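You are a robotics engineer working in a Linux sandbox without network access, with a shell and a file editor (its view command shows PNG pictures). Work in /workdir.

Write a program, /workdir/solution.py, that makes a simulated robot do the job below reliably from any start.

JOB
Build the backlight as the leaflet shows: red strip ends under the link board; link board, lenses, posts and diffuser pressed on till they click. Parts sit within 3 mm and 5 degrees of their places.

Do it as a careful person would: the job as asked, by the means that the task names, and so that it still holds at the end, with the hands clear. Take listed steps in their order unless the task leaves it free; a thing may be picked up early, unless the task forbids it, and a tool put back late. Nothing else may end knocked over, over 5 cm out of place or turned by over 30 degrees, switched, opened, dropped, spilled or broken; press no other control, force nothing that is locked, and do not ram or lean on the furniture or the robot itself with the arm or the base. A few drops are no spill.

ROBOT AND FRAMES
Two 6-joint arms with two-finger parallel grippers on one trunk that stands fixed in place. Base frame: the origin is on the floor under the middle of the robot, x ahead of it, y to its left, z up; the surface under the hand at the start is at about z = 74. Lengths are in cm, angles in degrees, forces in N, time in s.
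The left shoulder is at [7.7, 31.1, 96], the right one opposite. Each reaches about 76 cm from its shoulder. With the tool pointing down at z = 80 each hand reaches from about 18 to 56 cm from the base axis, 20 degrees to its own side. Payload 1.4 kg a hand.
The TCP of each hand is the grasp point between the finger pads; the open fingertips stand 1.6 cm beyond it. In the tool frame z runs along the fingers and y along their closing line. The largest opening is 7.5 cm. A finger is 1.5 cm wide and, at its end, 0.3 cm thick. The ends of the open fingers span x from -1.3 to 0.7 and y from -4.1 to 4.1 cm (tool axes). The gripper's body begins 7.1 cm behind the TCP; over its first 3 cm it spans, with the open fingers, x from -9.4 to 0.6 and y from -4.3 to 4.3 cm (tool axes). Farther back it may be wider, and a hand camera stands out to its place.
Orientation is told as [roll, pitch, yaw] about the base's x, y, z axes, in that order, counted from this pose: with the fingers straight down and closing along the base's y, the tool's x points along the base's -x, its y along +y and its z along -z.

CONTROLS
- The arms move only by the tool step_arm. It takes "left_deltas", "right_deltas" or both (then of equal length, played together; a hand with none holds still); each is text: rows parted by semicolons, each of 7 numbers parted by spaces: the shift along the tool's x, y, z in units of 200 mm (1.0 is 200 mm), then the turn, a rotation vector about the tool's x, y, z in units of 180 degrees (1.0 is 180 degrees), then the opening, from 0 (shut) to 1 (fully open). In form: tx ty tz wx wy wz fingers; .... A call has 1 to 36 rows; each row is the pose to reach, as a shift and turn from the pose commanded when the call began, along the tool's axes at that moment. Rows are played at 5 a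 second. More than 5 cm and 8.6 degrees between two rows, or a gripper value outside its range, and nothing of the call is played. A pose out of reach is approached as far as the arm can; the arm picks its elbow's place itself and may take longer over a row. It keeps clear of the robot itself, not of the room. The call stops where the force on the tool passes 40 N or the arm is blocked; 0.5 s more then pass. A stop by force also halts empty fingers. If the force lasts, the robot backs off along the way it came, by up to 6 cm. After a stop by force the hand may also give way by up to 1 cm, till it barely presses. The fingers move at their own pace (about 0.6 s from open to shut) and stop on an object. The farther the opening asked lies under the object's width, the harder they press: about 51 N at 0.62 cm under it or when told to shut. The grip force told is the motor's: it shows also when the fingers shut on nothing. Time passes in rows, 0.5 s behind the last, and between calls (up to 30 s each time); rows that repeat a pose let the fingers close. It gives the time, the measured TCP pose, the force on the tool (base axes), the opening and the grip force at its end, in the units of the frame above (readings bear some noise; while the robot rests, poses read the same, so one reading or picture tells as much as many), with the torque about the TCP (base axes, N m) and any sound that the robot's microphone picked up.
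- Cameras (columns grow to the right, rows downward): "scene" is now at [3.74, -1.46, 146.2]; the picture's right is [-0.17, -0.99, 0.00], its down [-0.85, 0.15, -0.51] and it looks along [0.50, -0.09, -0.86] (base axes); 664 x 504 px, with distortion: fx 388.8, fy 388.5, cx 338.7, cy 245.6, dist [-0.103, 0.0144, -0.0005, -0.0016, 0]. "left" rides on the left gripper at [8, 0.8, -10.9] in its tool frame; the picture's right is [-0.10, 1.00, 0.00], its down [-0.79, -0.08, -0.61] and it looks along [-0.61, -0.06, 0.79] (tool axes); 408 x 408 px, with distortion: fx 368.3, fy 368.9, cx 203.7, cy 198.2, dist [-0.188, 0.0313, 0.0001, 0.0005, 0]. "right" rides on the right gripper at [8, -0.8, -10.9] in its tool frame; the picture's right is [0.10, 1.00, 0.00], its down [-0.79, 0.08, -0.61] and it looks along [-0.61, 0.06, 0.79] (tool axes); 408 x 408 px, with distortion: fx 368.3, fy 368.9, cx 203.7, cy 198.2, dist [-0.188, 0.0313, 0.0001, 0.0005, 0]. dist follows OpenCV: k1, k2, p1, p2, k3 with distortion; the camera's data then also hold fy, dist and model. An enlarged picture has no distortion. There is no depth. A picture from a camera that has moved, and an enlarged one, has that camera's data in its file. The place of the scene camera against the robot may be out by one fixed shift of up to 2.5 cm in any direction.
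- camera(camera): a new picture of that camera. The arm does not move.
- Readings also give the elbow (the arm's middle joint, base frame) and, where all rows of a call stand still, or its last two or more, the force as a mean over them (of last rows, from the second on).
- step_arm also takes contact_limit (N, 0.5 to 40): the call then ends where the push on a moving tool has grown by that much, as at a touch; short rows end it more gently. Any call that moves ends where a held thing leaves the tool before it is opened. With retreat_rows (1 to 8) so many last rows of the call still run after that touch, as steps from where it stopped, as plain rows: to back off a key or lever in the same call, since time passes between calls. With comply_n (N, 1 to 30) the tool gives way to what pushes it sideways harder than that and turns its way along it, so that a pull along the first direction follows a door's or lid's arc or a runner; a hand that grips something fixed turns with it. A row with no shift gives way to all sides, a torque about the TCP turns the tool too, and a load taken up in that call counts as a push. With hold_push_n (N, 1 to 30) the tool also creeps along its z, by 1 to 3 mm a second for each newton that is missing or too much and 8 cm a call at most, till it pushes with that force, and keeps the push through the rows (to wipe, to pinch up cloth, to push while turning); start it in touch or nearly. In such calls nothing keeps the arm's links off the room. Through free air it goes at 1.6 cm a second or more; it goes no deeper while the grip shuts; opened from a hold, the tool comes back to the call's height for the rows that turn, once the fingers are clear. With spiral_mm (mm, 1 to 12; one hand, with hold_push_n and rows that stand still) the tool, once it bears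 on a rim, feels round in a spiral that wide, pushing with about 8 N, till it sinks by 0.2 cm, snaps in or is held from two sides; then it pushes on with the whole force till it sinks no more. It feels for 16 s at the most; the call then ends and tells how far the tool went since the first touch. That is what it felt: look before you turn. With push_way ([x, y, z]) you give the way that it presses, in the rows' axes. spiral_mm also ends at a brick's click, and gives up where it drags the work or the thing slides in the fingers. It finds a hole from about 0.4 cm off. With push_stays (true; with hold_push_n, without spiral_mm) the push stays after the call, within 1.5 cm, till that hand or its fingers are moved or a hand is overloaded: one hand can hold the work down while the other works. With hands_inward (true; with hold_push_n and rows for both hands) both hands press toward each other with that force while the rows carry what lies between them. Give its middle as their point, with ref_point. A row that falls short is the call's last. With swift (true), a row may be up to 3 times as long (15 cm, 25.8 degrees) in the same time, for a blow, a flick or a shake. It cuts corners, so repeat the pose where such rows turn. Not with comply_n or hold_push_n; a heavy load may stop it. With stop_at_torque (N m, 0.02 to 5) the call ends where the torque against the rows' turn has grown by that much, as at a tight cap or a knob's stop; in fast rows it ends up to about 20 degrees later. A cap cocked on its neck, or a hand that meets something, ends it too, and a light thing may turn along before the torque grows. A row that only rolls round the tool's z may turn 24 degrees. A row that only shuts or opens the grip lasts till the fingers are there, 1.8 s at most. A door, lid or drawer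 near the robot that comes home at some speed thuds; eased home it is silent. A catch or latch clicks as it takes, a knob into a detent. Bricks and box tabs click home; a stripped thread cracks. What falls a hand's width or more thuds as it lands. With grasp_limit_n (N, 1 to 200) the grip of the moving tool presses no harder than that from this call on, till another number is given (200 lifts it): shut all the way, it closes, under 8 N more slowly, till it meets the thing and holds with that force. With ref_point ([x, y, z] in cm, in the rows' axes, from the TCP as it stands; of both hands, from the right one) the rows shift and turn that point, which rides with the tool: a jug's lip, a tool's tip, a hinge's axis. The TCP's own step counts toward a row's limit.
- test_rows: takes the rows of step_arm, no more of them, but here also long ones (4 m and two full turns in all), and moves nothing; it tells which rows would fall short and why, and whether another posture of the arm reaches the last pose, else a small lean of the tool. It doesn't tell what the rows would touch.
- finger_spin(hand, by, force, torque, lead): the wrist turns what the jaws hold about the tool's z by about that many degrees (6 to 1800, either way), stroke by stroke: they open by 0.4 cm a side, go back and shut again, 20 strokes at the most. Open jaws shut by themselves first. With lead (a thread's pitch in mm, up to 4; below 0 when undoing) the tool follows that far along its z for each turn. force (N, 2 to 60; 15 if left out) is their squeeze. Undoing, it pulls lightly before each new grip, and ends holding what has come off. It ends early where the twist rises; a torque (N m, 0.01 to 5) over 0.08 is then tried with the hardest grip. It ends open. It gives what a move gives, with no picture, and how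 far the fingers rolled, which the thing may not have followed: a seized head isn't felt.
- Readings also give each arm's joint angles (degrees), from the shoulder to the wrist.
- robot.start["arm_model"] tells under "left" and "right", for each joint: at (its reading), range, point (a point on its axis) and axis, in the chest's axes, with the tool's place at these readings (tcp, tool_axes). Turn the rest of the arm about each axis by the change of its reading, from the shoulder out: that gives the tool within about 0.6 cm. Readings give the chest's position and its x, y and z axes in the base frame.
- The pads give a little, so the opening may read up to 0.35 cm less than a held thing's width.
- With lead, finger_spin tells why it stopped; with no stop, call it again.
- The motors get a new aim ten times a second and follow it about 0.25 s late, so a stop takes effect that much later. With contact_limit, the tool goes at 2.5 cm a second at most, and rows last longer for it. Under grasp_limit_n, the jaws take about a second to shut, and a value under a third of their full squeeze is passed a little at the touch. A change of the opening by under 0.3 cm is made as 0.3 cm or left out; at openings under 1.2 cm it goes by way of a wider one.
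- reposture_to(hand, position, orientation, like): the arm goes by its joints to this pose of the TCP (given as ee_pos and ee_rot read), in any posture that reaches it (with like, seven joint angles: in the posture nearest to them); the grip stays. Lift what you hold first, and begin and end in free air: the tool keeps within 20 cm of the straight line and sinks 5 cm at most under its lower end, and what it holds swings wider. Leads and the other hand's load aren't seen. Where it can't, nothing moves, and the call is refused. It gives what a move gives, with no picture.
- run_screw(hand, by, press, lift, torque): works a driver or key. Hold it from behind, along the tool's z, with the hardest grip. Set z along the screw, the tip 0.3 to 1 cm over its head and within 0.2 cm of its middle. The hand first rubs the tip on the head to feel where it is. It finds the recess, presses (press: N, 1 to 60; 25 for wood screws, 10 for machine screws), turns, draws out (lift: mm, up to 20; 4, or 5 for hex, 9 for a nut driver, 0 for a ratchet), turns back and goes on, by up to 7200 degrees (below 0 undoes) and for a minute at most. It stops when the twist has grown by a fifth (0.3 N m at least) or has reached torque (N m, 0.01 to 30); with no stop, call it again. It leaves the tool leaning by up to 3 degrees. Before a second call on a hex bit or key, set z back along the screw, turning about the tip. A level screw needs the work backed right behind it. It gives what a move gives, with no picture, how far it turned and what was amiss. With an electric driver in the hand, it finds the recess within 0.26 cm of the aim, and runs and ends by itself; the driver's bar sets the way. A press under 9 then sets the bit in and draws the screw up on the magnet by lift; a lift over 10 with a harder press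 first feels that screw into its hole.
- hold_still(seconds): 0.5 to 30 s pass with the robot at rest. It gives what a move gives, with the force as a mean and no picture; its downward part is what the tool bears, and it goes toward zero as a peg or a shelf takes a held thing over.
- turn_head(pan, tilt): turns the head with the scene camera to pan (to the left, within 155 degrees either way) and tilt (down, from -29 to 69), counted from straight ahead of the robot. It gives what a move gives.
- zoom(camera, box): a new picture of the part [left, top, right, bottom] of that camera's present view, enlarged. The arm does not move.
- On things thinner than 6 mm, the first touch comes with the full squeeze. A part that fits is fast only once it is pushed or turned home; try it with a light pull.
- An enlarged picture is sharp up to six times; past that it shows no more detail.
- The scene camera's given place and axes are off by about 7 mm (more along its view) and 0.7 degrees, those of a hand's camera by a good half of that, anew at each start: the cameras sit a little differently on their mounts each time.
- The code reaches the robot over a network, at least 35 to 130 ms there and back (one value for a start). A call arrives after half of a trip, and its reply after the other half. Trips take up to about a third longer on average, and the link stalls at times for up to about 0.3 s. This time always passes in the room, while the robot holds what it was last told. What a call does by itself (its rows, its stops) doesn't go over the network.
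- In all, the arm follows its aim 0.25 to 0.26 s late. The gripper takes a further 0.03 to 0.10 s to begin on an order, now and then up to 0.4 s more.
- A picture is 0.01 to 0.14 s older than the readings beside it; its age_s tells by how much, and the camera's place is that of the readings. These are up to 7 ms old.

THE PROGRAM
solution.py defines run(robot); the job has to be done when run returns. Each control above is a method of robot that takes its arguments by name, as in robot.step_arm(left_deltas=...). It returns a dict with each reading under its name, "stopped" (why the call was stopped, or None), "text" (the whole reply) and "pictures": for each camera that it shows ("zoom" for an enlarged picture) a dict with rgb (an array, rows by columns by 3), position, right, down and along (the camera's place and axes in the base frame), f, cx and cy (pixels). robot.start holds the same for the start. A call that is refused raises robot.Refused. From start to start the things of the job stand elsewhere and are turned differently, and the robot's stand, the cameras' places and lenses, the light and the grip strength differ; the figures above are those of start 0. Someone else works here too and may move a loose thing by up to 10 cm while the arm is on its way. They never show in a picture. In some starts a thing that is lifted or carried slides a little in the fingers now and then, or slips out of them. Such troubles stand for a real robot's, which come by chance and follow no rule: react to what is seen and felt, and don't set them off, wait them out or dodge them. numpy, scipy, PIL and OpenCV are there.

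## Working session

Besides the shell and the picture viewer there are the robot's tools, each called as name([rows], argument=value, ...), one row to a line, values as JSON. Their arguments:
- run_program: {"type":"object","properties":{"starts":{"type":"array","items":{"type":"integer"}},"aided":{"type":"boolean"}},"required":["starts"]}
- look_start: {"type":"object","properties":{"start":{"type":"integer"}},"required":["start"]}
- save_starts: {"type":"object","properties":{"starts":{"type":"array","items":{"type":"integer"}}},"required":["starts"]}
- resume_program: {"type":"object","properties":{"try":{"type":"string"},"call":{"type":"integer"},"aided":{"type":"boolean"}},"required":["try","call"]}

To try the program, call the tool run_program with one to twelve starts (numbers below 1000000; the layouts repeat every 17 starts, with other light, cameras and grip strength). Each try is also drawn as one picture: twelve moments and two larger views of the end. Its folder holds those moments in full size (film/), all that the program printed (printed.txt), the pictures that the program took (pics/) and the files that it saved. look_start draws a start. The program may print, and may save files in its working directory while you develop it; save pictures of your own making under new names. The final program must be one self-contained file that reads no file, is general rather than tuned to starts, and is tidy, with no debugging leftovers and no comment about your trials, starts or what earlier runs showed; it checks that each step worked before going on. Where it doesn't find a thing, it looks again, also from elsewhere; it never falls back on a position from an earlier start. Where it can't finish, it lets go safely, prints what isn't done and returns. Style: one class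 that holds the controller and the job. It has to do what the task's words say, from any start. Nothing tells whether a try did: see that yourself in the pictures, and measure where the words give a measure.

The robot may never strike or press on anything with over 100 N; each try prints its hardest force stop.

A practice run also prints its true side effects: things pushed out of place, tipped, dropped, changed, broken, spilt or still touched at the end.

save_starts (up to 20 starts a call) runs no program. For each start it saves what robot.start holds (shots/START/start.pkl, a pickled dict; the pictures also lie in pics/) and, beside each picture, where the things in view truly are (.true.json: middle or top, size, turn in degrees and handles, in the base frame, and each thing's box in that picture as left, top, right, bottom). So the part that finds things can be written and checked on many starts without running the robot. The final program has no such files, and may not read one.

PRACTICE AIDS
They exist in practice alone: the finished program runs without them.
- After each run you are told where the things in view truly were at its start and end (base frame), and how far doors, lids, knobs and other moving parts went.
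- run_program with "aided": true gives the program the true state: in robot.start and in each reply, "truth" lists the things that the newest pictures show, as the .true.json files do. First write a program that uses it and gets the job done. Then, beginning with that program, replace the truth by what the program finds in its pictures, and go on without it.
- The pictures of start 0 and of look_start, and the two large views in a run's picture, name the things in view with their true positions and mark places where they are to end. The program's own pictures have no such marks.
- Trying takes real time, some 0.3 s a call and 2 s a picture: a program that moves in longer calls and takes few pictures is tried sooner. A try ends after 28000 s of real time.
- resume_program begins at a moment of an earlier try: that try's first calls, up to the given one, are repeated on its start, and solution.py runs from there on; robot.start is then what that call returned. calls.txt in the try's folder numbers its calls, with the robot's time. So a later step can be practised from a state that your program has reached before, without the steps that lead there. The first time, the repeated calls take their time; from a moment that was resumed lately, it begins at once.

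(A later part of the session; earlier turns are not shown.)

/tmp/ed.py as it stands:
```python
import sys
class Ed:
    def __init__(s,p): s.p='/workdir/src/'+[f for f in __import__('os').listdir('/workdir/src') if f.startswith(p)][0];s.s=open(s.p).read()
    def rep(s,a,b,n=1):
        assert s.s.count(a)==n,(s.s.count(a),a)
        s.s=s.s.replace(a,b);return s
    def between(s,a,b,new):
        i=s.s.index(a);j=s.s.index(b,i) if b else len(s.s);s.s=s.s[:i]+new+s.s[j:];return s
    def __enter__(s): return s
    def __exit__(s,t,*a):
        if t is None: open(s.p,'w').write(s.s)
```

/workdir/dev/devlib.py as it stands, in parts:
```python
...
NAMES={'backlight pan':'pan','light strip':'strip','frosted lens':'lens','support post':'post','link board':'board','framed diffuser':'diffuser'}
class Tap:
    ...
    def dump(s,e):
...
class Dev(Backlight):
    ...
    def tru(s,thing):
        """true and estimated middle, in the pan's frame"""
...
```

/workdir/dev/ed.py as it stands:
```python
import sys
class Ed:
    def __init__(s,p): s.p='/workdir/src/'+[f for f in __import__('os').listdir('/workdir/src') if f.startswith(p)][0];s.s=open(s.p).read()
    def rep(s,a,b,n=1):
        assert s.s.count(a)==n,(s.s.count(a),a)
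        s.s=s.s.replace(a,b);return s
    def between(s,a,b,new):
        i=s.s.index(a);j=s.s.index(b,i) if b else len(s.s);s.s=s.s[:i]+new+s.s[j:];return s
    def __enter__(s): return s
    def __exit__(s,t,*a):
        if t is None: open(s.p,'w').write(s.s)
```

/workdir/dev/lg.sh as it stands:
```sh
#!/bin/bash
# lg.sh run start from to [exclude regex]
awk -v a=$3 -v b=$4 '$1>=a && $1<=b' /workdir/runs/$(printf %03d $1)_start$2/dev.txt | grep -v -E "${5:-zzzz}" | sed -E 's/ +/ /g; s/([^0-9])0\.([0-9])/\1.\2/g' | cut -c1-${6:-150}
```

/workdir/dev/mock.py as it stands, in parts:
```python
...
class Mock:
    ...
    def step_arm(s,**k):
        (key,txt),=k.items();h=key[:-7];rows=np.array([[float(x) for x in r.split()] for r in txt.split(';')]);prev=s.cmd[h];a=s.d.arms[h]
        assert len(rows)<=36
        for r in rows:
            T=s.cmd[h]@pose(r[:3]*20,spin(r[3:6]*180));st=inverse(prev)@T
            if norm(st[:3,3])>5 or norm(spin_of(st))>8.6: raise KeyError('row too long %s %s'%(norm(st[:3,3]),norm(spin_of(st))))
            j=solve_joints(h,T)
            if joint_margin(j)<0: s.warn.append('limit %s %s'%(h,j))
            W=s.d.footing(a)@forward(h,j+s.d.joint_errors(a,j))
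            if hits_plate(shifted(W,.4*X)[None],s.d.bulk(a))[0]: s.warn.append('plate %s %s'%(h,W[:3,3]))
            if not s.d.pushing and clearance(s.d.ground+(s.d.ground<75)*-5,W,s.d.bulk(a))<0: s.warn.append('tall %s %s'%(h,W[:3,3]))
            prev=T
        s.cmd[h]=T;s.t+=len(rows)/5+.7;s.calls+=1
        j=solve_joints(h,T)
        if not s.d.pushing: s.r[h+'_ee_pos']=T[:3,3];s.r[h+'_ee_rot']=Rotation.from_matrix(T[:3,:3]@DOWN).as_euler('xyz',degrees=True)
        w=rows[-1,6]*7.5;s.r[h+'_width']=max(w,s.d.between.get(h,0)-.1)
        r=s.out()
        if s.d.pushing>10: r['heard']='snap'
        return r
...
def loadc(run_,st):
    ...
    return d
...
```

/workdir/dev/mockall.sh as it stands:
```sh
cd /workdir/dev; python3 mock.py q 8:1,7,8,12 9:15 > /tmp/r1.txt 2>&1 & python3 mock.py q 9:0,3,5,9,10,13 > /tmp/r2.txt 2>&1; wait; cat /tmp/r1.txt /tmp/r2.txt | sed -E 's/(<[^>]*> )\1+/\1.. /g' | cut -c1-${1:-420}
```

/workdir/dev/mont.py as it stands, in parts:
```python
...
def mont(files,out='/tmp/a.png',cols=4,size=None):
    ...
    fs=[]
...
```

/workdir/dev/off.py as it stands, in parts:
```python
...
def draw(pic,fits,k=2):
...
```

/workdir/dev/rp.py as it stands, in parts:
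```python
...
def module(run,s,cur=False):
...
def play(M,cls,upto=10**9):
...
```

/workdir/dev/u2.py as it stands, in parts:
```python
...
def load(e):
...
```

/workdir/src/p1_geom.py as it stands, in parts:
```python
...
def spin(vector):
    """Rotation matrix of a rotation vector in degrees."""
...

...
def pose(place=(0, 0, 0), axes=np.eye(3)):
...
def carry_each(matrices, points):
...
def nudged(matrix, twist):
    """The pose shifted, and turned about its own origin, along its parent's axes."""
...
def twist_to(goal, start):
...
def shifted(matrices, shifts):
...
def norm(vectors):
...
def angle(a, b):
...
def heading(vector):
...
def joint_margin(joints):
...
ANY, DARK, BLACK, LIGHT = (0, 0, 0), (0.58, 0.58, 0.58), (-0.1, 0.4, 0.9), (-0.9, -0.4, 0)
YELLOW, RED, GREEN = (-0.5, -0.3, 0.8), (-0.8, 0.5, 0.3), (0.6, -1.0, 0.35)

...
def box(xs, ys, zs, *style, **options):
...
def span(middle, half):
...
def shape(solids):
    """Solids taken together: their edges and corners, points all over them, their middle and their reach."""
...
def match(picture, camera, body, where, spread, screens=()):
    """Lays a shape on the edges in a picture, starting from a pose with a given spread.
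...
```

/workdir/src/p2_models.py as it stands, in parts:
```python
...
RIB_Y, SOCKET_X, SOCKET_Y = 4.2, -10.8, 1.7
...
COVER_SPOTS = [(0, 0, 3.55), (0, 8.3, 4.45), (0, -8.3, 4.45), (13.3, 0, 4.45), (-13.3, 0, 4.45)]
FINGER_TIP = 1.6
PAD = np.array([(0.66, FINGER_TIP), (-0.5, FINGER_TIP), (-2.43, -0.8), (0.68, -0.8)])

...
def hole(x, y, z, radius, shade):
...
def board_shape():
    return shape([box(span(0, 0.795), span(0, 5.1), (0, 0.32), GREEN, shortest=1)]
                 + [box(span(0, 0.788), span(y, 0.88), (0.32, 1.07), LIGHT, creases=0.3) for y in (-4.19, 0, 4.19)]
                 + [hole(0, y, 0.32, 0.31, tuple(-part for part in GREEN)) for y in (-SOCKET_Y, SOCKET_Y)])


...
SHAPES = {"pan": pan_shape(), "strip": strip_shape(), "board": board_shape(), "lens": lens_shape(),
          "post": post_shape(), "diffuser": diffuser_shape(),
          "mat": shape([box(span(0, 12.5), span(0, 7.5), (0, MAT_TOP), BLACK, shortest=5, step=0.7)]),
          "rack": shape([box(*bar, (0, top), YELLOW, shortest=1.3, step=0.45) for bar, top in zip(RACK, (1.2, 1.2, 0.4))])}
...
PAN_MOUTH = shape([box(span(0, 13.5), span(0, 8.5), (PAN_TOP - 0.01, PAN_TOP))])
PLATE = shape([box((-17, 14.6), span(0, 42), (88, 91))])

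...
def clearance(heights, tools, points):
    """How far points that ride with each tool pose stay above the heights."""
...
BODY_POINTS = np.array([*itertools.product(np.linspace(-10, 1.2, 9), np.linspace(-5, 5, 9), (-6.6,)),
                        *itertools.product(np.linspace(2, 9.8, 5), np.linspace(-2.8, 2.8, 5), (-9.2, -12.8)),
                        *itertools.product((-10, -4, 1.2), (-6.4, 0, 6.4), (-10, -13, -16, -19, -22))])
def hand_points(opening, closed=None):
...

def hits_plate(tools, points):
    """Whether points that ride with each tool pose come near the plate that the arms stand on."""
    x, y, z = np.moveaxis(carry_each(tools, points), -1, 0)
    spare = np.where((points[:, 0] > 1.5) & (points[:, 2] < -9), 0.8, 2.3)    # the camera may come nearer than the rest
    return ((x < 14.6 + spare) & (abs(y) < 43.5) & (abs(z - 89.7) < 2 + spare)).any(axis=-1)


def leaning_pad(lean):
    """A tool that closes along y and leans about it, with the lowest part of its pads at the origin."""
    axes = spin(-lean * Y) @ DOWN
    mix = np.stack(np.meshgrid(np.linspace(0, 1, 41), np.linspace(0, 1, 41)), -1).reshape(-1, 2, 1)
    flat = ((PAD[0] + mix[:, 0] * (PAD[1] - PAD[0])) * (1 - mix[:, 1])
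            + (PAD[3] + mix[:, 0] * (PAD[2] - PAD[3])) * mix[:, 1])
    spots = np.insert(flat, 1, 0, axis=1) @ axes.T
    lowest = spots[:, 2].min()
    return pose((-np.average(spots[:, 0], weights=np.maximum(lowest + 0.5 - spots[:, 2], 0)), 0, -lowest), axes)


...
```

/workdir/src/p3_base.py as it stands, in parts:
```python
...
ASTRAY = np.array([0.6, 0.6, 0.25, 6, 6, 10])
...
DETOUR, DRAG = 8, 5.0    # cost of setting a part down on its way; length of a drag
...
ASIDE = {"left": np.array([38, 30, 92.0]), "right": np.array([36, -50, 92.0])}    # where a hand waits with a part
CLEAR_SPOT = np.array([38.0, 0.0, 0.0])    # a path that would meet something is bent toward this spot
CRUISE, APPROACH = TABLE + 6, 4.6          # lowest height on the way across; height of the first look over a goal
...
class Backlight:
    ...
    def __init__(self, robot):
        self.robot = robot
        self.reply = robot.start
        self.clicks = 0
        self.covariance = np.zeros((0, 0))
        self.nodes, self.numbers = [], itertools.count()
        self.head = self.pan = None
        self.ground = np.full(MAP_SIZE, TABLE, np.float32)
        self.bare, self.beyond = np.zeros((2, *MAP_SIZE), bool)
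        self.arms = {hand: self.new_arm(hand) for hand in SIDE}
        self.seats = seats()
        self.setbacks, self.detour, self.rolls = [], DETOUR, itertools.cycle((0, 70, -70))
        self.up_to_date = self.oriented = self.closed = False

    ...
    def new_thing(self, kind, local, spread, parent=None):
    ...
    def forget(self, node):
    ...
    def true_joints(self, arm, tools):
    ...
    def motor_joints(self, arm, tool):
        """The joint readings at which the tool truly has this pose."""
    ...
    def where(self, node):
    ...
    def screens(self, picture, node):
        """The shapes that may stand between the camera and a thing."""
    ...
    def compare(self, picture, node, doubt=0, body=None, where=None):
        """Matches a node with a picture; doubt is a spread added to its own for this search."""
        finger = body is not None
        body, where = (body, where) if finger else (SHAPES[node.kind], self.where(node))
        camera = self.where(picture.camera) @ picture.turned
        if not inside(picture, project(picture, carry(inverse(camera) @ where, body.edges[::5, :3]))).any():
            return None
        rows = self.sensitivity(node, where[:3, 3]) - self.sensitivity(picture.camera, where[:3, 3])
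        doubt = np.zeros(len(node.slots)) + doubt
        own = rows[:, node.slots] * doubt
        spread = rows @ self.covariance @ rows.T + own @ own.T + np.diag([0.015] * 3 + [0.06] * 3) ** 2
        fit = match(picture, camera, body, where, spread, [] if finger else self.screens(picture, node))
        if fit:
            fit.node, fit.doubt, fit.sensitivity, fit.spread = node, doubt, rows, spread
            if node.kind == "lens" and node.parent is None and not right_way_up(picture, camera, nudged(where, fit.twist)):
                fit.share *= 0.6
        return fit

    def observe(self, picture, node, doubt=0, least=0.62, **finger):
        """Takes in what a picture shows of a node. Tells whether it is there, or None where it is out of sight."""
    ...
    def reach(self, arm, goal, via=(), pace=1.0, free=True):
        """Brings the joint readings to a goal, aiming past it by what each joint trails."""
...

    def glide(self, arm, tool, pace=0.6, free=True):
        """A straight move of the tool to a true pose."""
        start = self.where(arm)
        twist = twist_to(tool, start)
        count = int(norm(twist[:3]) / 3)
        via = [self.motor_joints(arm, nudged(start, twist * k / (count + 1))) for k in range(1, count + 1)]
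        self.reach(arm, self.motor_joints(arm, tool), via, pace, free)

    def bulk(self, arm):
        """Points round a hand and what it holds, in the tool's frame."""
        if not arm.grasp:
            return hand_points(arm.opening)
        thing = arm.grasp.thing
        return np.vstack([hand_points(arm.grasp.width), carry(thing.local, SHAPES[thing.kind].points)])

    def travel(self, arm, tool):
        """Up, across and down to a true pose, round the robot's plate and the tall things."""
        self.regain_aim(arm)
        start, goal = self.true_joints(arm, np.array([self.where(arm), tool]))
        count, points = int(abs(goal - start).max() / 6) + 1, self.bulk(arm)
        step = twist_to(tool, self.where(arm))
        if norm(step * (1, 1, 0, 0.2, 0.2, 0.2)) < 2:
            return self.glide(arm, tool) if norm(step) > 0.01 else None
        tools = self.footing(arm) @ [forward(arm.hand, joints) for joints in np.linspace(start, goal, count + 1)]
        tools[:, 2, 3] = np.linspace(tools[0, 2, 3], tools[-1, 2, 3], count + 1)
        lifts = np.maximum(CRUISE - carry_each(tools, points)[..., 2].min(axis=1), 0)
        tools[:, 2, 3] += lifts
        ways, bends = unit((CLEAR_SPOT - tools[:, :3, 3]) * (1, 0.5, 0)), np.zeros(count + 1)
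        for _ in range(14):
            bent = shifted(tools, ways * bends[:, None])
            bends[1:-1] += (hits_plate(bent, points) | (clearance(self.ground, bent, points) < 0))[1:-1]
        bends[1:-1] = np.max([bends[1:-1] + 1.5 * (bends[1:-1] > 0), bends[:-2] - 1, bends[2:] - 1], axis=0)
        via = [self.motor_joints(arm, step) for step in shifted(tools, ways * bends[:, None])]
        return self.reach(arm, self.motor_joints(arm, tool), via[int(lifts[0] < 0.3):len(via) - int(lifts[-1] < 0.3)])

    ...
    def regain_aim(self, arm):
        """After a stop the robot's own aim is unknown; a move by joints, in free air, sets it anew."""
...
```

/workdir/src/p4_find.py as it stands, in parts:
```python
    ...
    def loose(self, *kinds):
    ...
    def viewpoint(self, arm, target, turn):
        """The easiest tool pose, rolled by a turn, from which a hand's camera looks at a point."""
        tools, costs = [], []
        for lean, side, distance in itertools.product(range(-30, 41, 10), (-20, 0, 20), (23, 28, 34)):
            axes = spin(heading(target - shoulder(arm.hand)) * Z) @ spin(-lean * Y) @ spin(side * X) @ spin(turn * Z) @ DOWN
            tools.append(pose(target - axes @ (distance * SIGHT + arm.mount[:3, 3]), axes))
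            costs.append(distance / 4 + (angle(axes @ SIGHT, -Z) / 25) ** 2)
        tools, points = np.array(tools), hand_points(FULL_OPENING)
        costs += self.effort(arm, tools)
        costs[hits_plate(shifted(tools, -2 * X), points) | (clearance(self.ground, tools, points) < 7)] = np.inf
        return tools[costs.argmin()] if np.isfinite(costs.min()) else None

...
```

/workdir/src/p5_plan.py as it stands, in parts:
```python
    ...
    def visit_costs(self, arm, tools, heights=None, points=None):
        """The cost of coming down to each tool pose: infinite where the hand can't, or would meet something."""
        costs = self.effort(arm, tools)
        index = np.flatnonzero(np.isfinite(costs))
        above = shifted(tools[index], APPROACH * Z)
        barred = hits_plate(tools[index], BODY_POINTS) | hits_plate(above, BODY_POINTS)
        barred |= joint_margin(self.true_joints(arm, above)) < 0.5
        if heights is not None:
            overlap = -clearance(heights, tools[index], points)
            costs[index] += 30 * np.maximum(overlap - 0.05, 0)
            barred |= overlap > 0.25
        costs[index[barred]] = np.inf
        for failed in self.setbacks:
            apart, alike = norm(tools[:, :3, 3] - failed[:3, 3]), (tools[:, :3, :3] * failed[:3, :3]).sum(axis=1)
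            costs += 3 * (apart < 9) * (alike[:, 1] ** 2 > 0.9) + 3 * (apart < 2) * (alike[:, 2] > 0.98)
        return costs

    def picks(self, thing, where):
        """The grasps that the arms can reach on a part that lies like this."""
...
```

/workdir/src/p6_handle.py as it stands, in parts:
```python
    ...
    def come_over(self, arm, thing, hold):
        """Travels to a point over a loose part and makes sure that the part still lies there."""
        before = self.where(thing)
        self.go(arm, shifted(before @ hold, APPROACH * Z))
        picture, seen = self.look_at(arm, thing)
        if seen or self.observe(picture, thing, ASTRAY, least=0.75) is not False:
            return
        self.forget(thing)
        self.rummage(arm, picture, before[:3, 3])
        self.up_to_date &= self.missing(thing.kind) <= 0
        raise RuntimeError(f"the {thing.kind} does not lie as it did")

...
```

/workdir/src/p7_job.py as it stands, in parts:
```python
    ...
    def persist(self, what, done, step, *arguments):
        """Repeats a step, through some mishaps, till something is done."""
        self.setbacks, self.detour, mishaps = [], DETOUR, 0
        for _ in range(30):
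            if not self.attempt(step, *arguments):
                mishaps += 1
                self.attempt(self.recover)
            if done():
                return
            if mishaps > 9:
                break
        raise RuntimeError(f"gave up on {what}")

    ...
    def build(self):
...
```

```bash
cd /workdir/dev; export PYTHONPATH=$PYTHONPATH:.; cat > /tmp/e.py <<'E'
from ed import Ed
with Ed('p2') as e:
    e.rep("PLATE = shape([box((-17, 14.6), span(0, 42), (88, 91))])","PLATE = shape([box((-17, PLATE_FRONT), span(0, PLATE_SIDE), (PLATE_UNDERSIDE, PLATE_TOP))])")
    e.rep("FINGER_TIP = 1.6\n","PLATE_FRONT, PLATE_SIDE, PLATE_UNDERSIDE, PLATE_TOP = 16.8, 43.5, 80.1, 86.0    # the arms stand on this plate\nFINGER_TIP = 1.6\n")
    e.between("def hits_plate(","def leaning_pad(",'''def overreach(tools, points):
    """How far ahead each tool pose must move for the points that ride with it to clear the plate and the shoulders."""
    x, y, z = np.moveaxis(carry_each(tools, points), -1, 0)
    rear = points[:, 2] < -9    # these lie well outside the camera and the wrist
    spare, headroom = np.where(rear, -0.2, 0.9), np.where(rear, -1.5, 1.2)
    plate = (abs(y) < PLATE_SIDE + 1) & (z > PLATE_UNDERSIDE) & (z < PLATE_TOP + headroom)
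    shoulders = 6 + np.sqrt(np.maximum((6.3 + spare) ** 2 - (abs(y) - 30) ** 2, 0))
    return np.maximum(np.where(plate, PLATE_FRONT + spare, shoulders * (z < 100)) - x, 0).max(axis=-1)


def skirting(tools, points, margin=0.0):
    """A row of tool poses, moved ahead round the plate; the ends no farther than they must."""
    shifts, wide = overreach(tools, points), overreach(shifted(tools, -margin * X), points)
    shifts[1:-1] = np.max([wide[:-2], wide[1:-1], wide[2:]], axis=0)
    return shifted(tools, shifts[:, None] * X)


''')
with Ed('p3') as e:
    e.between("    def glide(","    def bulk(",'''    def glide(self, arm, tool, pace=0.6, free=True):
        """A straight move of the tool to a true pose; a free one gives way to the robot's plate."""
        start, points = self.where(arm), self.bulk(arm)
        twist = twist_to(tool, start)
        tools = np.array([nudged(start, twist * part) for part in np.linspace(0, 1, 13)])
        if free and overreach(tools[1:], points).max() > 0.3:
            tools = skirting(tools, points)
        else:
            tools = tools[::12 // min(int(norm(twist[:3]) / 3) + 1, 4)]
        *via, goal = (self.motor_joints(arm, step) for step in tools[1:])
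        self.reach(arm, goal, via, pace, free)

''')
    e.rep('''        self.regain_aim(arm)
        start, goal = self.true_joints(arm, np.array([self.where(arm), tool]))
        count, points = int(abs(goal - start).max() / 6) + 1, self.bulk(arm)
''','''        self.regain_aim(arm)
        points = self.bulk(arm)
        tool = shifted(tool, overreach(tool, points) * X)
        start, goal = self.true_joints(arm, np.array([self.where(arm), tool]))
        count = int(abs(goal - start).max() / 6) + 1
''')
    e.rep('''            bent = shifted(tools, ways * bends[:, None])
            bends[1:-1] += (hits_plate(bent, points) | (clearance(self.ground, bent, points) < 0))[1:-1]
''','''            bends[1:-1] += (clearance(self.ground, shifted(tools, ways * bends[:, None]), points) < 0)[1:-1]
''')
    e.rep("for step in shifted(tools, ways * bends[:, None])]","for step in skirting(shifted(tools, ways * bends[:, None]), points, 2)]")
    e.rep("# a path that would meet something is bent toward this spot","# a path that would meet a tall thing is bent toward this spot")
with Ed('p4') as e:
    e.rep("costs[hits_plate(shifted(tools, -2 * X), points) | (clearance","costs[(overreach(shifted(tools, -2 * X), points) > 0) | (clearance")
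with Ed('p5') as e:
    e.rep('''        above = shifted(tools[index], APPROACH * Z)
        barred = hits_plate(tools[index], BODY_POINTS) | hits_plate(above, BODY_POINTS)
        barred |= joint_margin(self.true_joints(arm, above)) < 0.5
''','''        barred = joint_margin(self.true_joints(arm, shifted(tools[index], APPROACH * Z))) < 0.5
        near = tools[index, 0, 3] < PLATE_FRONT + 17
        low, close, above = (overreach(shifted(tools[index[near]], rise * Z), hand_points(2.5)) for rise in (-0.3, 1.5, APPROACH))
        costs[index[near]] += above
        barred[near] |= low + close > 0
''')
s=open('mock.py').read()
s=s.replace("if hits_plate(shifted(W,.4*X)[None],s.d.bulk(a))[0]:","if overreach(shifted(W,.7*X),s.d.bulk(a))>0:")
open('mock.py','w').write(s)
E
python3 /tmp/e.py; grep -n hits_plate ../src/*; rm /tmp/surv_*; (python3 mock.py q 8:1,16 12:11,6 > /tmp/r1.txt 2>&1 & python3 mock.py q 9:3,5 13:16 16:33 > /tmp/r2.txt 2>&1; wait); cat /tmp/r1.txt /tmp/r2.txt | sed -E 's/(<[^>]*> )\1+/\1.. /g' | cut -c1-600
```

```text
1 cpu 15 t 643 calls 305 pics 178 sL1 | sL9 | bR12 v0@0.0 bR1 | lL0 | lL0 | lR1 | lR1 | lL1 | lL1 | lL2 | lL3 | pL2 v0@0.0 pR0 | pL3 v0@0.0 pR1 | pL3 v0@0.0 pR1 | dR1 | <the backlight is built> 4 ['tall left [61.4  24.66 81.91]']
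16 cpu 1 t 104 calls 49 pics 88 sR3 | <no strip can be reached> .. <gave up on a strip> <not done: strip, board, lens, lens, lens, lens, lens, lens, lens, lens, post, post, post, diffuser, the diffuser's click> 0 []
11 cpu 25 t 623 calls 302 pics 180 sR4 | sR4 | bR1 | lR0 | lR2 | lR3 | lR3 | lL0 | lL1 | lL1 | lL3 | pL3 v0@0.0 pR1 | pL2 v0@0.0 pR1 | pL1 v1@0.0 pR3 v0@0.0 pR0 | dR1 | <the backlight is built> 2 ['tall right [ 40.53 -31.57  82.87]']
6 cpu 17 t 635 calls 305 pics 179 sL2 | sL1 v0@3.2 sR0 | bR1 | lL0 | lL0 | lL0 | lL0 | lR2 | lL1 | lL1 | lL2 | pR4 v0@0.0 pR0 | pL3 v0@0.0 pR0 | pL1 v0@-0.0 pR0 | dR1 | <the backlight is built> 3 ['tall left [55.61 21.09 81.74]']
3 cpu 63 t 677 calls 330 pics 193 sR2 | sR10 | bR4 | lR2 | lR3 | lR4 | lL0 v0@0.0 lR0 | lL1 | lL1 | lL1 | lL2 | pL2 v0@0.0 pR0 | pL0 v1@0.0 pR4 v0@0.0 pR0 | pL1 v1@0.0 pR4 v0@0.0 pR0 | dR1 | <the backlight is built> 0 []
5 cpu 30 t 624 calls 314 pics 186 sL2 | sL9 | bL1 | lR0 | lR0 | lR1 | lR1 | lL0 | lL0 | lL1 | lR2 | pL4 v0@0.0 pL0 | pL0 v1@0.0 pL3 v0@0.0 pR1 | pR12 v1@0.0 pR4 v0@0.0 pR0 | dR0 | <the backlight is built> 0 []
16 cpu 1 t 102 calls 48 pics 88 sR3 | <no strip can be reached> .. <gave up on a strip> <not done: strip, board, lens, lens, lens, lens, lens, lens, lens, lens, post, post, post, diffuser, the diffuser's click> 0 []
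33 cpu 1 t 102 calls 48 pics 88 sR3 | <no strip can be reached> .. <gave up on a strip> <not done: strip, board, lens, lens, lens, lens, lens, lens, lens, lens, post, post, post, diffuser, the diffuser's click> 0 []
```

```bash
cd /workdir/dev; export PYTHONPATH=$PYTHONPATH:.; cat > pl4.py <<'E'
from mock import *
d=loadc(16,33)
s0=d.loose('strip')[0];W0=d.where(s0);print(W0[:3,3],heading(W0[:3,0]));d.forget(s0)
for x in (17,17.5,18.5,20):
  for y,yaw in ((15.8,-91),(15.8,89),(26,-91),(5,-91),(5,89)):
    t=d.new_thing('strip',pose((x,y,75.2),spin(yaw*Z)),[.1]*6)
    o=d.picks(t,d.where(t));o.sort(key=lambda g:g.effort)
    print(x,y,yaw,len(o),[(g.arm.hand[0],round(g.effort),g.width,round(angle((d.where(t)@g.hold)[:3,2],-Z)),round(g.hold[0,3],1)) for g in o[:3]]);d.forget(t)
d.new_thing('strip',pose((17.55,15.77,75.22),spin(-91*Z)),[.1]*6);d.new_thing('strip',W0,[.1]*6);d.build();R=d.robot;print(' '.join(d.story),R.warn[:4])
E
python3 pl4.py
```

```text
[24.04 16.73 75.22] -90.7145445993013
17 15.8 -91 4 [('l', 13, 1.28, 30, np.float64(-10.8)), ('l', 14, 1.28, 36, np.float64(-10.8)), ('l', 14, 1.28, 42, np.float64(-10.8))]
17 15.8 89 0 []
17 26 -91 4 [('l', 13, 1.28, 30, np.float64(-10.8)), ('l', 14, 1.28, 36, np.float64(-10.8)), ('l', 14, 1.28, 42, np.float64(-10.8))]
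17 5 -91 2 [('l', 13, 1.28, 30, np.float64(-10.8)), ('l', 14, 1.28, 36, np.float64(-10.8))]
17 5 89 0 []
17.5 15.8 -91 9 [('l', 11, 1.28, 30, np.float64(-10.8)), ('l', 12, 1.28, 24, np.float64(-10.8)), ('l', 12, 1.28, 36, np.float64(-10.8))]
17.5 15.8 89 6 [('l', 13, 1.28, 36, np.float64(-10.8)), ('l', 13, 1.28, 30, np.float64(-10.8)), ('r', 13, 1.28, 36, np.float64(-10.8))]
17.5 26 -91 10 [('l', 11, 1.28, 18, np.float64(-10.8)), ('l', 11, 1.28, 30, np.float64(-10.8)), ('l', 12, 1.28, 24, np.float64(-10.8))]
17.5 5 -91 9 [('l', 11, 1.28, 18, np.float64(-10.8)), ('l', 11, 1.28, 30, np.float64(-10.8)), ('l', 12, 1.28, 24, np.float64(-10.8))]
17.5 5 89 2 [('r', 14, 1.28, 30, np.float64(-10.8)), ('l', 14, 1.28, 30, np.float64(-10.8))]
18.5 15.8 -91 15 [('l', 9, 1.28, 18, np.float64(-10.8)), ('l', 10, 1.28, 24, np.float64(-10.8)), ('l', 10, 1.28, 30, np.float64(-10.8))]
18.5 15.8 89 36 [('l', 9, 1.28, 12, np.float64(-10.8)), ('l', 10, 1.28, 18, np.float64(-10.8)), ('r', 10, 1.28, 12, np.float64(-10.8))]
18.5 26 -91 18 [('l', 9, 1.28, 12, np.float64(-10.8)), ('l', 9, 1.28, 18, np.float64(-10.8)), ('l', 10, 1.28, 24, np.float64(-10.8))]
18.5 5 -91 29 [('l', 9, 1.28, 6, np.float64(-10.8)), ('l', 9, 1.28, 12, np.float64(-10.8)), ('l', 9, 1.28, 18, np.float64(-10.8))]
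18.5 5 89 26 [('r', 9, 1.28, 12, np.float64(-10.8)), ('r', 10, 1.28, 18, np.float64(-10.8)), ('l', 10, 1.28, 12, np.float64(-10.8))]
20 15.8 -91 18 [('l', 9, 1.28, 12, np.float64(-10.8)), ('l', 9, 1.28, 18, np.float64(-10.8)), ('l', 9, 1.28, 24, np.float64(-10.8))]
20 15.8 89 50 [('l', 9, 1.28, 6, np.float64(-10.8)), ('l', 9, 1.28, 0, np.float64(-10.8)), ('l', 9, 1.28, 12, np.float64(-10.8))]
20 26 -91 22 [('l', 9, 1.28, 6, np.float64(-10.8)), ('l', 9, 1.28, 12, np.float64(-10.8)), ('l', 9, 1.28, 18, np.float64(-10.8))]
20 5 -91 40 [('l', 9, 1.28, 0, np.float64(-10.8)), ('l', 9, 1.28, 6, np.float64(-10.8)), ('l', 9, 1.28, 6, np.float64(-10.8))]
20 5 89 24 [('r', 9, 1.28, 6, np.float64(-10.8)), ('r', 9, 1.28, 0, np.float64(-10.8)), ('r', 9, 1.28, 12, np.float64(-10.8))]
sR3 | sL10 v0@0.0 sR2t | bR4 | lR1 | lR1 | lL1 | lL1 | lL2 | lL1 | lL1 | lL2 | pR3 v0@0.0 pR0 | pL4 v0@0.0 pR0 | pL2 v1@0.0 pR4 v0@0.0 pR0 | dR1 | <the backlight is built> ['plate left [ 21.16 -18.59  74.09]', 'plate left [ 21.09 -17.93  73.1 ]', 'plate left [ 21.05 -17.59  72.61]', 'plate left [ 21.05 -17.59  72.61]']
```

```bash
cd /workdir/dev; export PYTHONPATH=$PYTHONPATH:.; cat > sh1.py <<'E'
"""sh1.py run starts : replay; list share of each first compare of things, with truth error; keep board samples"""
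from rp import *
run=int(sys.argv[1])
for st in sys.argv[2].split(','):
    M=module(run,st);globals().update({k:v for k,v in vars(M).items() if not k.startswith('__')})
    rows=[];keep=[]
    class D(M.Dev):
        def observe(s,pic,node,doubt=0,least=.62,**k):
            if k or node.kind not in SHAPES: return M.Dev.observe(s,pic,node,doubt,least,**k)
            cam=s.where(pic.camera)@pic.turned;W=s.where(node);scr=s.screens(pic,node) if node.kind in('board',) else None
            r=M.Dev.observe(s,pic,node,doubt,least);f=s.last
            if f and f.count>=24:
                t=s.tru(node) if node.kind in NAMES.values() else ''
                e=norm(np.array(t.split('[')[1].split(']')[0].split(),float)) if t else -1
                rows.append((st,s.robot.n,node.kind,pic.camera is s.head,hasattr(pic,'cell'),node.parent is None,f.share,f.count,f.surprise,e,r,least,norm(cam[:3,3]-W[:3,3])))
                if scr is not None and not hasattr(pic,'cell') and len(keep)<40 and (node.parent is None): keep.append((st,s.robot.n,{a:b for a,b in vars(pic).items() if a!='camera'},cam,W,f.spread,scr,f.share,e))
            return r
    play(M,D)
    pickle.dump((rows,keep),open('/tmp/sh_%d_%s.pk'%(run,st),'wb'))
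E
(python3 sh1.py 16 17,18,22,26 > /tmp/r1.txt 2>&1 & python3 sh1.py 16 27,30,33 > /tmp/r2.txt 2>&1; wait); cat /tmp/r1.txt /tmp/r2.txt; cat > sh2.py <<'E'
import pickle,glob,numpy as np
R=[r for f in glob.glob('/tmp/sh_16_*.pk') for r in pickle.load(open(f,'rb'))[0]]
for kind in ('pan','strip','board','lens','post','diffuser'):
  for head in (True,False):
    for loose in (True,False):
        s=np.array([r[6] for r in R if r[2]==kind and r[3]==head and r[5]==loose and 0<=r[9]<.6 and r[11]>0])
        if len(s): print(kind,'scene' if head else 'hand','loose' if loose else 'seated',len(s),np.percentile(s,[0,2,10,25,50]).round(2))
E
python3 sh2.py
```

```text
Traceback (most recent call last):
  File "/workdir/dev/sh1.py", line 19, in <module>
    pickle.dump((rows,keep),open('/tmp/sh_%d_%s.pk'%(run,st),'wb'))
                                 ~~~~~~~~~~~~~~~~~~^~~~~~~~~
TypeError: %d format: a real number is required, not function
Traceback (most recent call last):
  File "/workdir/dev/sh1.py", line 19, in <module>
    pickle.dump((rows,keep),open('/tmp/sh_%d_%s.pk'%(run,st),'wb'))
                                 ~~~~~~~~~~~~~~~~~~^~~~~~~~~
TypeError: %d format: a real number is required, not function
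```

```bash
cd /workdir/dev; export PYTHONPATH=$PYTHONPATH:.; sed -i 's/^run=int/RUN=int/; s/module(run,st)/module(RUN,st)/; s/%(run,st)/%(RUN,st)/' sh1.py; sed -i "s/pickle.dump((rows,keep)/keep=[k[:6]+([(dict(vars(b),solids=[vars(p) for p in b.solids]),w) for b,w in k[6]],)+k[7:] for k in keep];pickle.dump((rows,keep)/" sh1.py; time (python3 sh1.py 16 17,18,22,26 > /tmp/r1.txt 2>&1 & python3 sh1.py 16 27,30,33 > /tmp/r2.txt 2>&1; wait); cat /tmp/r1.txt /tmp/r2.txt; python3 sh2.py
```

```text
pan scene loose 43 [0.09 0.82 0.97 0.98 0.99]
pan hand loose 582 [0.46 0.66 0.77 0.85 0.92]
strip scene loose 13 [0.98 0.98 0.99 1.   1.  ]
strip scene seated 26 [0.9  0.9  0.92 0.94 0.97]
strip hand loose 65 [0.78 0.81 0.91 0.99 1.  ]
strip hand seated 541 [0.33 0.59 0.75 0.86 0.93]
board scene loose 16 [0.68 0.69 0.7  0.72 0.77]
board scene seated 6 [0.54 0.54 0.55 0.58 0.68]
board hand loose 53 [0.55 0.56 0.57 0.58 0.72]
board hand seated 127 [0.33 0.49 0.54 0.59 0.76]
lens scene loose 127 [0.71 0.72 0.79 0.84 0.88]
lens scene seated 48 [0.81 0.89 0.91 0.94 0.96]
lens hand loose 306 [0.57 0.8  0.88 0.94 0.98]
lens hand seated 368 [0.45 0.77 0.85 0.89 0.94]
post scene loose 51 [0.77 0.8  0.8  0.9  0.93]
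post scene seated 18 [0.9  0.9  0.93 0.95 0.96]
post hand loose 290 [0.53 0.69 0.81 0.92 0.97]
post hand seated 30 [0.76 0.79 0.87 0.9  0.93]
diffuser scene loose 30 [0.96 0.97 0.97 0.97 0.97]
diffuser scene seated 58 [0.73 0.75 0.77 0.85 0.92]
diffuser hand loose 75 [0.53 0.82 0.87 0.93 0.96]
real	6m1.951s
user	11m21.848s
sys	0m4.500s
```

```bash
cd /workdir/dev; export PYTHONPATH=$PYTHONPATH:.; cat > sh3.py <<'E'
from off import *
K=[k for f in sorted(glob.glob('/tmp/sh_16_*.pk')) for k in pickle.load(open(f,'rb'))[1] if 0<=k[8]<.8]
def mk(block,plate,cre=.3,hole_=None):
    return shape([box(span(0, 0.795), span(0, 5.1), (0, 0.32), plate, shortest=1)]
                 + [box(span(0, 0.788), span(y, 0.88), (0.32, 1.07), block, creases=cre) for y in (-4.19, 0, 4.19)]
                 + [hole(0, y, 0.32, 0.31, hole_ or tuple(-part for part in GREEN)) for y in (-SOCKET_Y, SOCKET_Y)])
S=[]
for st,n,p,cam,W,spread,scr,share,e in K:
    S.append((Record(**p),cam,W,spread,[(Record(**dict(b,solids=[Record(**q) for q in b['solids']])),w) for b,w in scr]))
print(len(S))
for name,b in (('now',mk(LIGHT,GREEN)),('warm',mk((-.8,0,.6),GREEN)),('warm2',mk((-1,0,.9),GREEN)),('any',mk(ANY,GREEN)),('anyany',mk(ANY,ANY)),('warm,any',mk((-1,0,.9),ANY)),('warm,g2',mk((-1,0,.9),(.3,-.9,.9))),('any g2',mk(ANY,(.3,-.9,.9)))):
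    fs=[match(p,c,b,W,sp,scr) for p,c,W,sp,scr in S]
    bad=[match(p,c,b,nudged(W,np.array([1.3,1.1,0,0,0,25])),sp,scr) for p,c,W,sp,scr in S[::2]]
    print(name,np.percentile([f.share for f in fs if f],[0,10,25,50,75]),'move',np.percentile([norm(f.twist[:3]) for f in fs if f],[50,90]),'bad',np.percentile([f.share for f in bad if f],[50,90,100]))
    if name==sys.argv[1]:
        o=np.argsort([f.share for f in fs])[[0,4,8,12,18,24]];ims=[]
        for i in o:
            im=draw(S[i][0],[fs[i]],3);c=fs[i].line.pixels.mean(0).astype(int)*3;r=int(np.ptp(fs[i].line.pixels,axis=0).max()*1.6)+10;im=cv2.copyMakeBorder(im,r,r,r,r,0);ims.append(im[c[1]:c[1]+2*r,c[0]:c[0]+2*r].copy())
        mont(ims,cols=3,size=520)
E
python3 sh3.py any
```

```text
53
now [0.55 0.57 0.58 0.72 0.84] move [0.07 0.17] bad [0.07 0.18 0.88]
warm [0.66 0.67 0.69 0.75 0.86] move [0.06 0.17] bad [0.05 0.1  0.9 ]
warm2 [0.63 0.66 0.69 0.73 0.84] move [0.06 0.17] bad [0.05 0.12 0.89]
any [0.13 0.62 0.63 0.74 0.87] move [0.06 0.15] bad [0.13 0.27 0.93]
anyany [0.51 0.67 0.68 0.83 0.93] move [0.08 0.36] bad [0.16 0.39 0.98]
warm,any [0.38 0.72 0.74 0.79 0.94] move [0.08 0.22] bad [0.09 0.26 0.94]
warm,g2 [0.58 0.67 0.72 0.74 0.84] move [0.07 0.19] bad [0.05 0.13 0.9 ]
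any g2 [0.3  0.66 0.68 0.73 0.84] move [0.06 0.18] bad [0.12 0.3  0.9 ]
```

View /tmp/a.png

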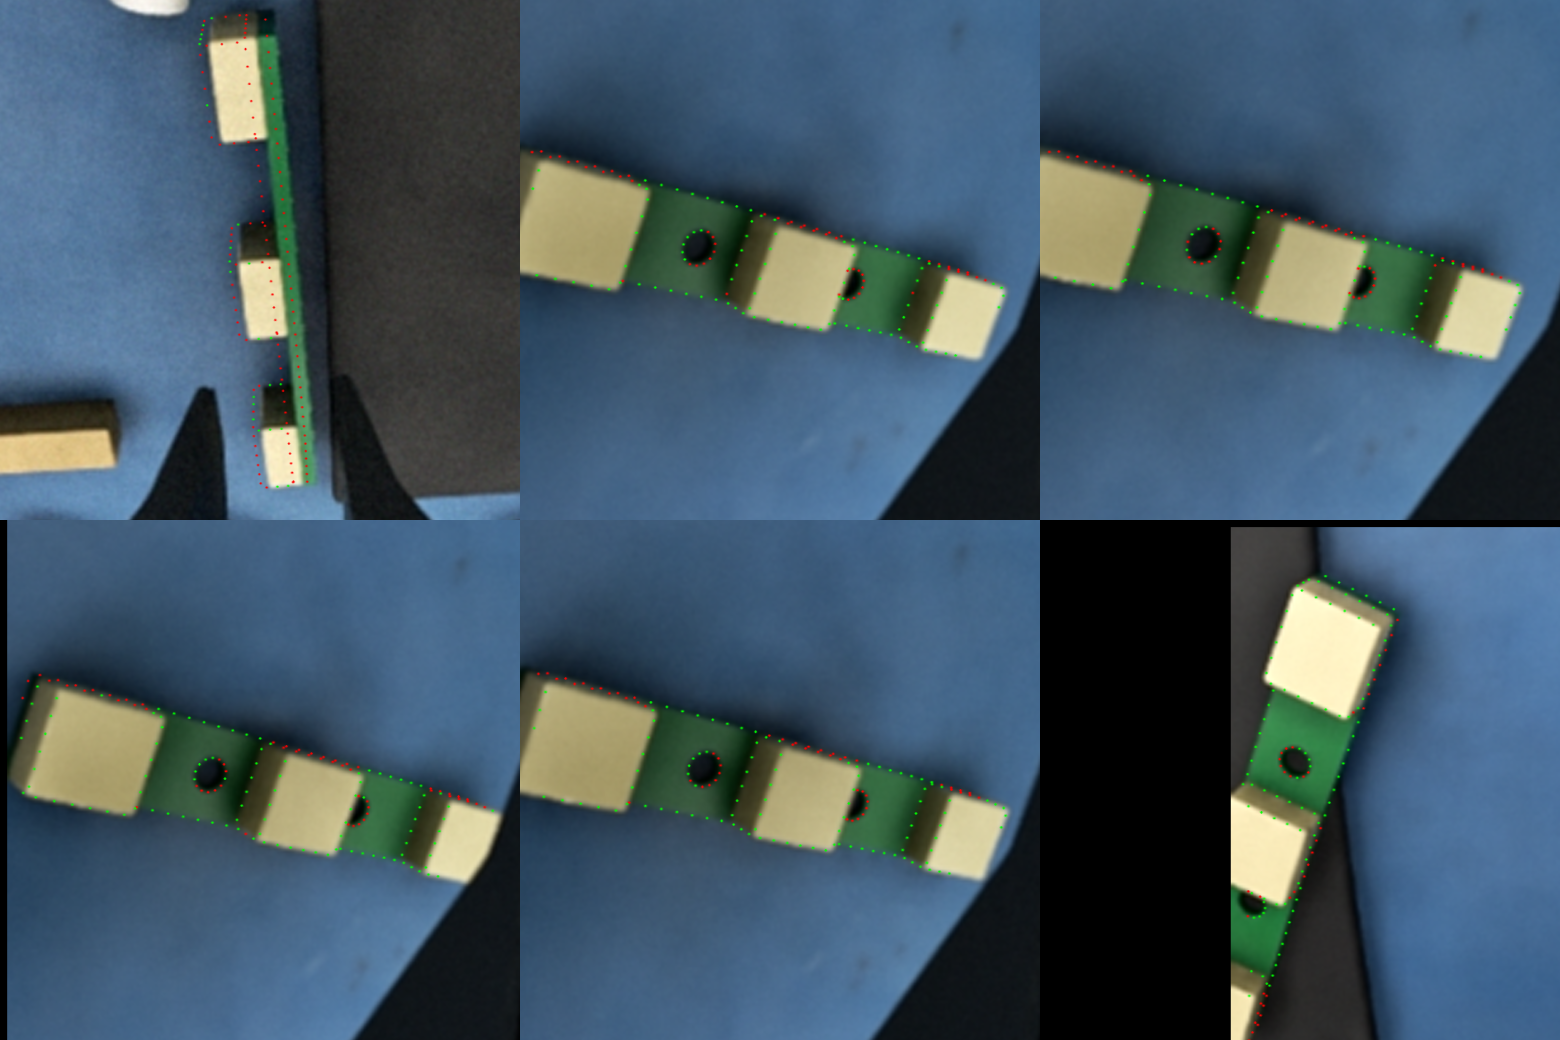

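```bash
cd /workdir/dev; export PYTHONPATH=$PYTHONPATH:.; cat > /tmp/e.py <<'E'
from ed import Ed
with Ed('p1') as e:
    e.rep("YELLOW, RED, GREEN = (-0.5, -0.3, 0.8), (-0.8, 0.5, 0.3), (0.6, -1.0, 0.35)","YELLOW, RED, GREEN, BEIGE = (-0.5, -0.3, 0.8), (-0.8, 0.5, 0.3), (0.6, -1.0, 0.35), (-0.8, 0, 0.6)")
with Ed('p2') as e:
    e.rep("(0.32, 1.07), LIGHT, creases=0.3)","(0.32, 1.07), BEIGE, creases=0.3)")
with Ed('p3') as e:
    e.rep('''                fit.share *= 0.6
''','''                fit.share *= 0.6
            if node.kind == "board":    # its shaded sides seldom show
                fit.share *= 1.15
''')
    e.rep("self.setbacks, self.detour, self.rolls = [], DETOUR, itertools.cycle((0, 70, -70))","self.setbacks, self.mishaps, self.detour = [], 0, DETOUR\n        self.rolls = itertools.cycle((0, 70, -70))")
with Ed('p6') as e:
    e.rep("if seen or self.observe(picture, thing, ASTRAY, least=0.75) is not False:","if seen or self.observe(picture, thing, ASTRAY, least=max(0.75 - 0.07 * self.mishaps, 0.5)) is not False:")
with Ed('p7') as e:
    e.rep("self.setbacks, self.detour, mishaps = [], DETOUR, 0","self.setbacks, self.mishaps, self.detour = [], 0, DETOUR")
    e.rep("                mishaps += 1","                self.mishaps += 1")
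    e.rep("            if mishaps > 9:","            if self.mishaps > 9:")
E
python3 /tmp/e.py; X='guess|blot|peak|seat \(|true err'; bash lg.sh 16 18 102 145 "$X" 170; bash lg.sh 16 18 442 470 "$X" 170
```

```text
102 130 inspect ((s .97 229 1) (s .97 228 0))
102 130 ==== SEAT 2 board
102 130 pick board right [39.31 20.41 74.80] 13.65 28.32 1.72 [.94 -.00 1.77] 30.68 False
113 152 at grasp [-.33 -.33 -.94 -.88 1.44 .14]
113 152 NOTE something keeps the fingers from the board
116 156 pick board left [39.30 20.36 74.83] 4.15 30.97 1.10 [1.14 .06 .55] 6.02 False
119 169 obs False board 32 [39.30 20.35 74.83] .69 146 s118
119 169 obs False board 32 [39.30 20.35 74.83] .73 143 s8
119 169 NOTE the board does not lie as it did
121 174 pick board right [39.59 19.59 74.80] 19.82 34.50 1.72 [-1.05 .00 1.77] 29.71 False
125 187 obs False board 120 [39.58 19.59 74.80] .60 178 s1
131 192 at grasp [-.05 -.14 -.02 -.41 .33 -.02]
131 192 target err [-.06 -.03 .10] tilt 92/90
132 194 width 1.71 [-.06 .14 -.01 -.35 -.34 -.19]
134 196 hold ((.60 124 9) (.67 121 13)) [.63 -.00 -1.05 -1.42 .81 -.81]
134 196 holding inf (7.15 8.60 0 [32.00 -58.00 74.00])
136 204 hold ((.64 192 0) (.63 168 7)) [.00 .00 .00 -.06 -.33 -.08]
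140 210 put [.00 .12 .56 -.18 -.04 -.06]
143 214 obs False board 120 [32.00 -57.88 74.00] .20 183 s4
143 214 pick board right [32.74 -59.20 74.10] .86 1.44 1.60 [.00 .02 1.75] .12 False
442 584 ==== SEAT 12 post
442 584 pick post left [61.52 19.27 74.63] 4.25 20.12 1.30 [-1.15 -.14 1.22] 42.00 False
450 597 at grasp [.12 .04 -.03 -.14 -.43 .13]
451 597 target err [-.02 .08 .04] tilt 90/90
452 599 width 1.20 [-.08 -.06 .09 .11 -.20 -.32]
454 600 hold ((.97 72 0) (.98 72 0)) [-.05 -.00 .06 -.27 -.03 .13]
454 600 holding inf (7.61 9.21 0 [30.00 10.00 74.00])
456 605 hold ((.87 72 0) (1.00 50 4)) [-.32 -.02 .37 .07 15.17 -.11]
456 605 obs False rack 15 [30.14 26.10 74.02] .43 54 s1
456 605 obs False board 120 [34.96 -.63 75.81] .56 80 s0
456 605 NOTE the post has turned in the fingers
457 607 holding inf (5.57 7.16 0 [30.00 10.00 74.00])
459 612 hold ((1.00 50 0) (1.00 48 0)) [-.03 -.00 .04 .19 .18 -.06]
459 612 obs False rack 15 [30.14 26.10 74.02] .00 49 s0
463 618 put [.04 -.04 .11 -.13 -.26 .10]
466 621 obs True pan 11 [45.29 -3.79 73.99] .71 31 s26
466 621 obs False rack 15 [30.14 26.10 74.02] .01 49 s0
466 621 pick post right [29.85 9.68 74.00] .93 1.65 1.30 [-.04 .04 1.83] 5.42 False
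469 630 obs True pan 11 [45.32 -3.79 73.99] .96 51 s15
469 630 obs False rack 15 [30.14 26.11 74.02] .75 74 s41
```

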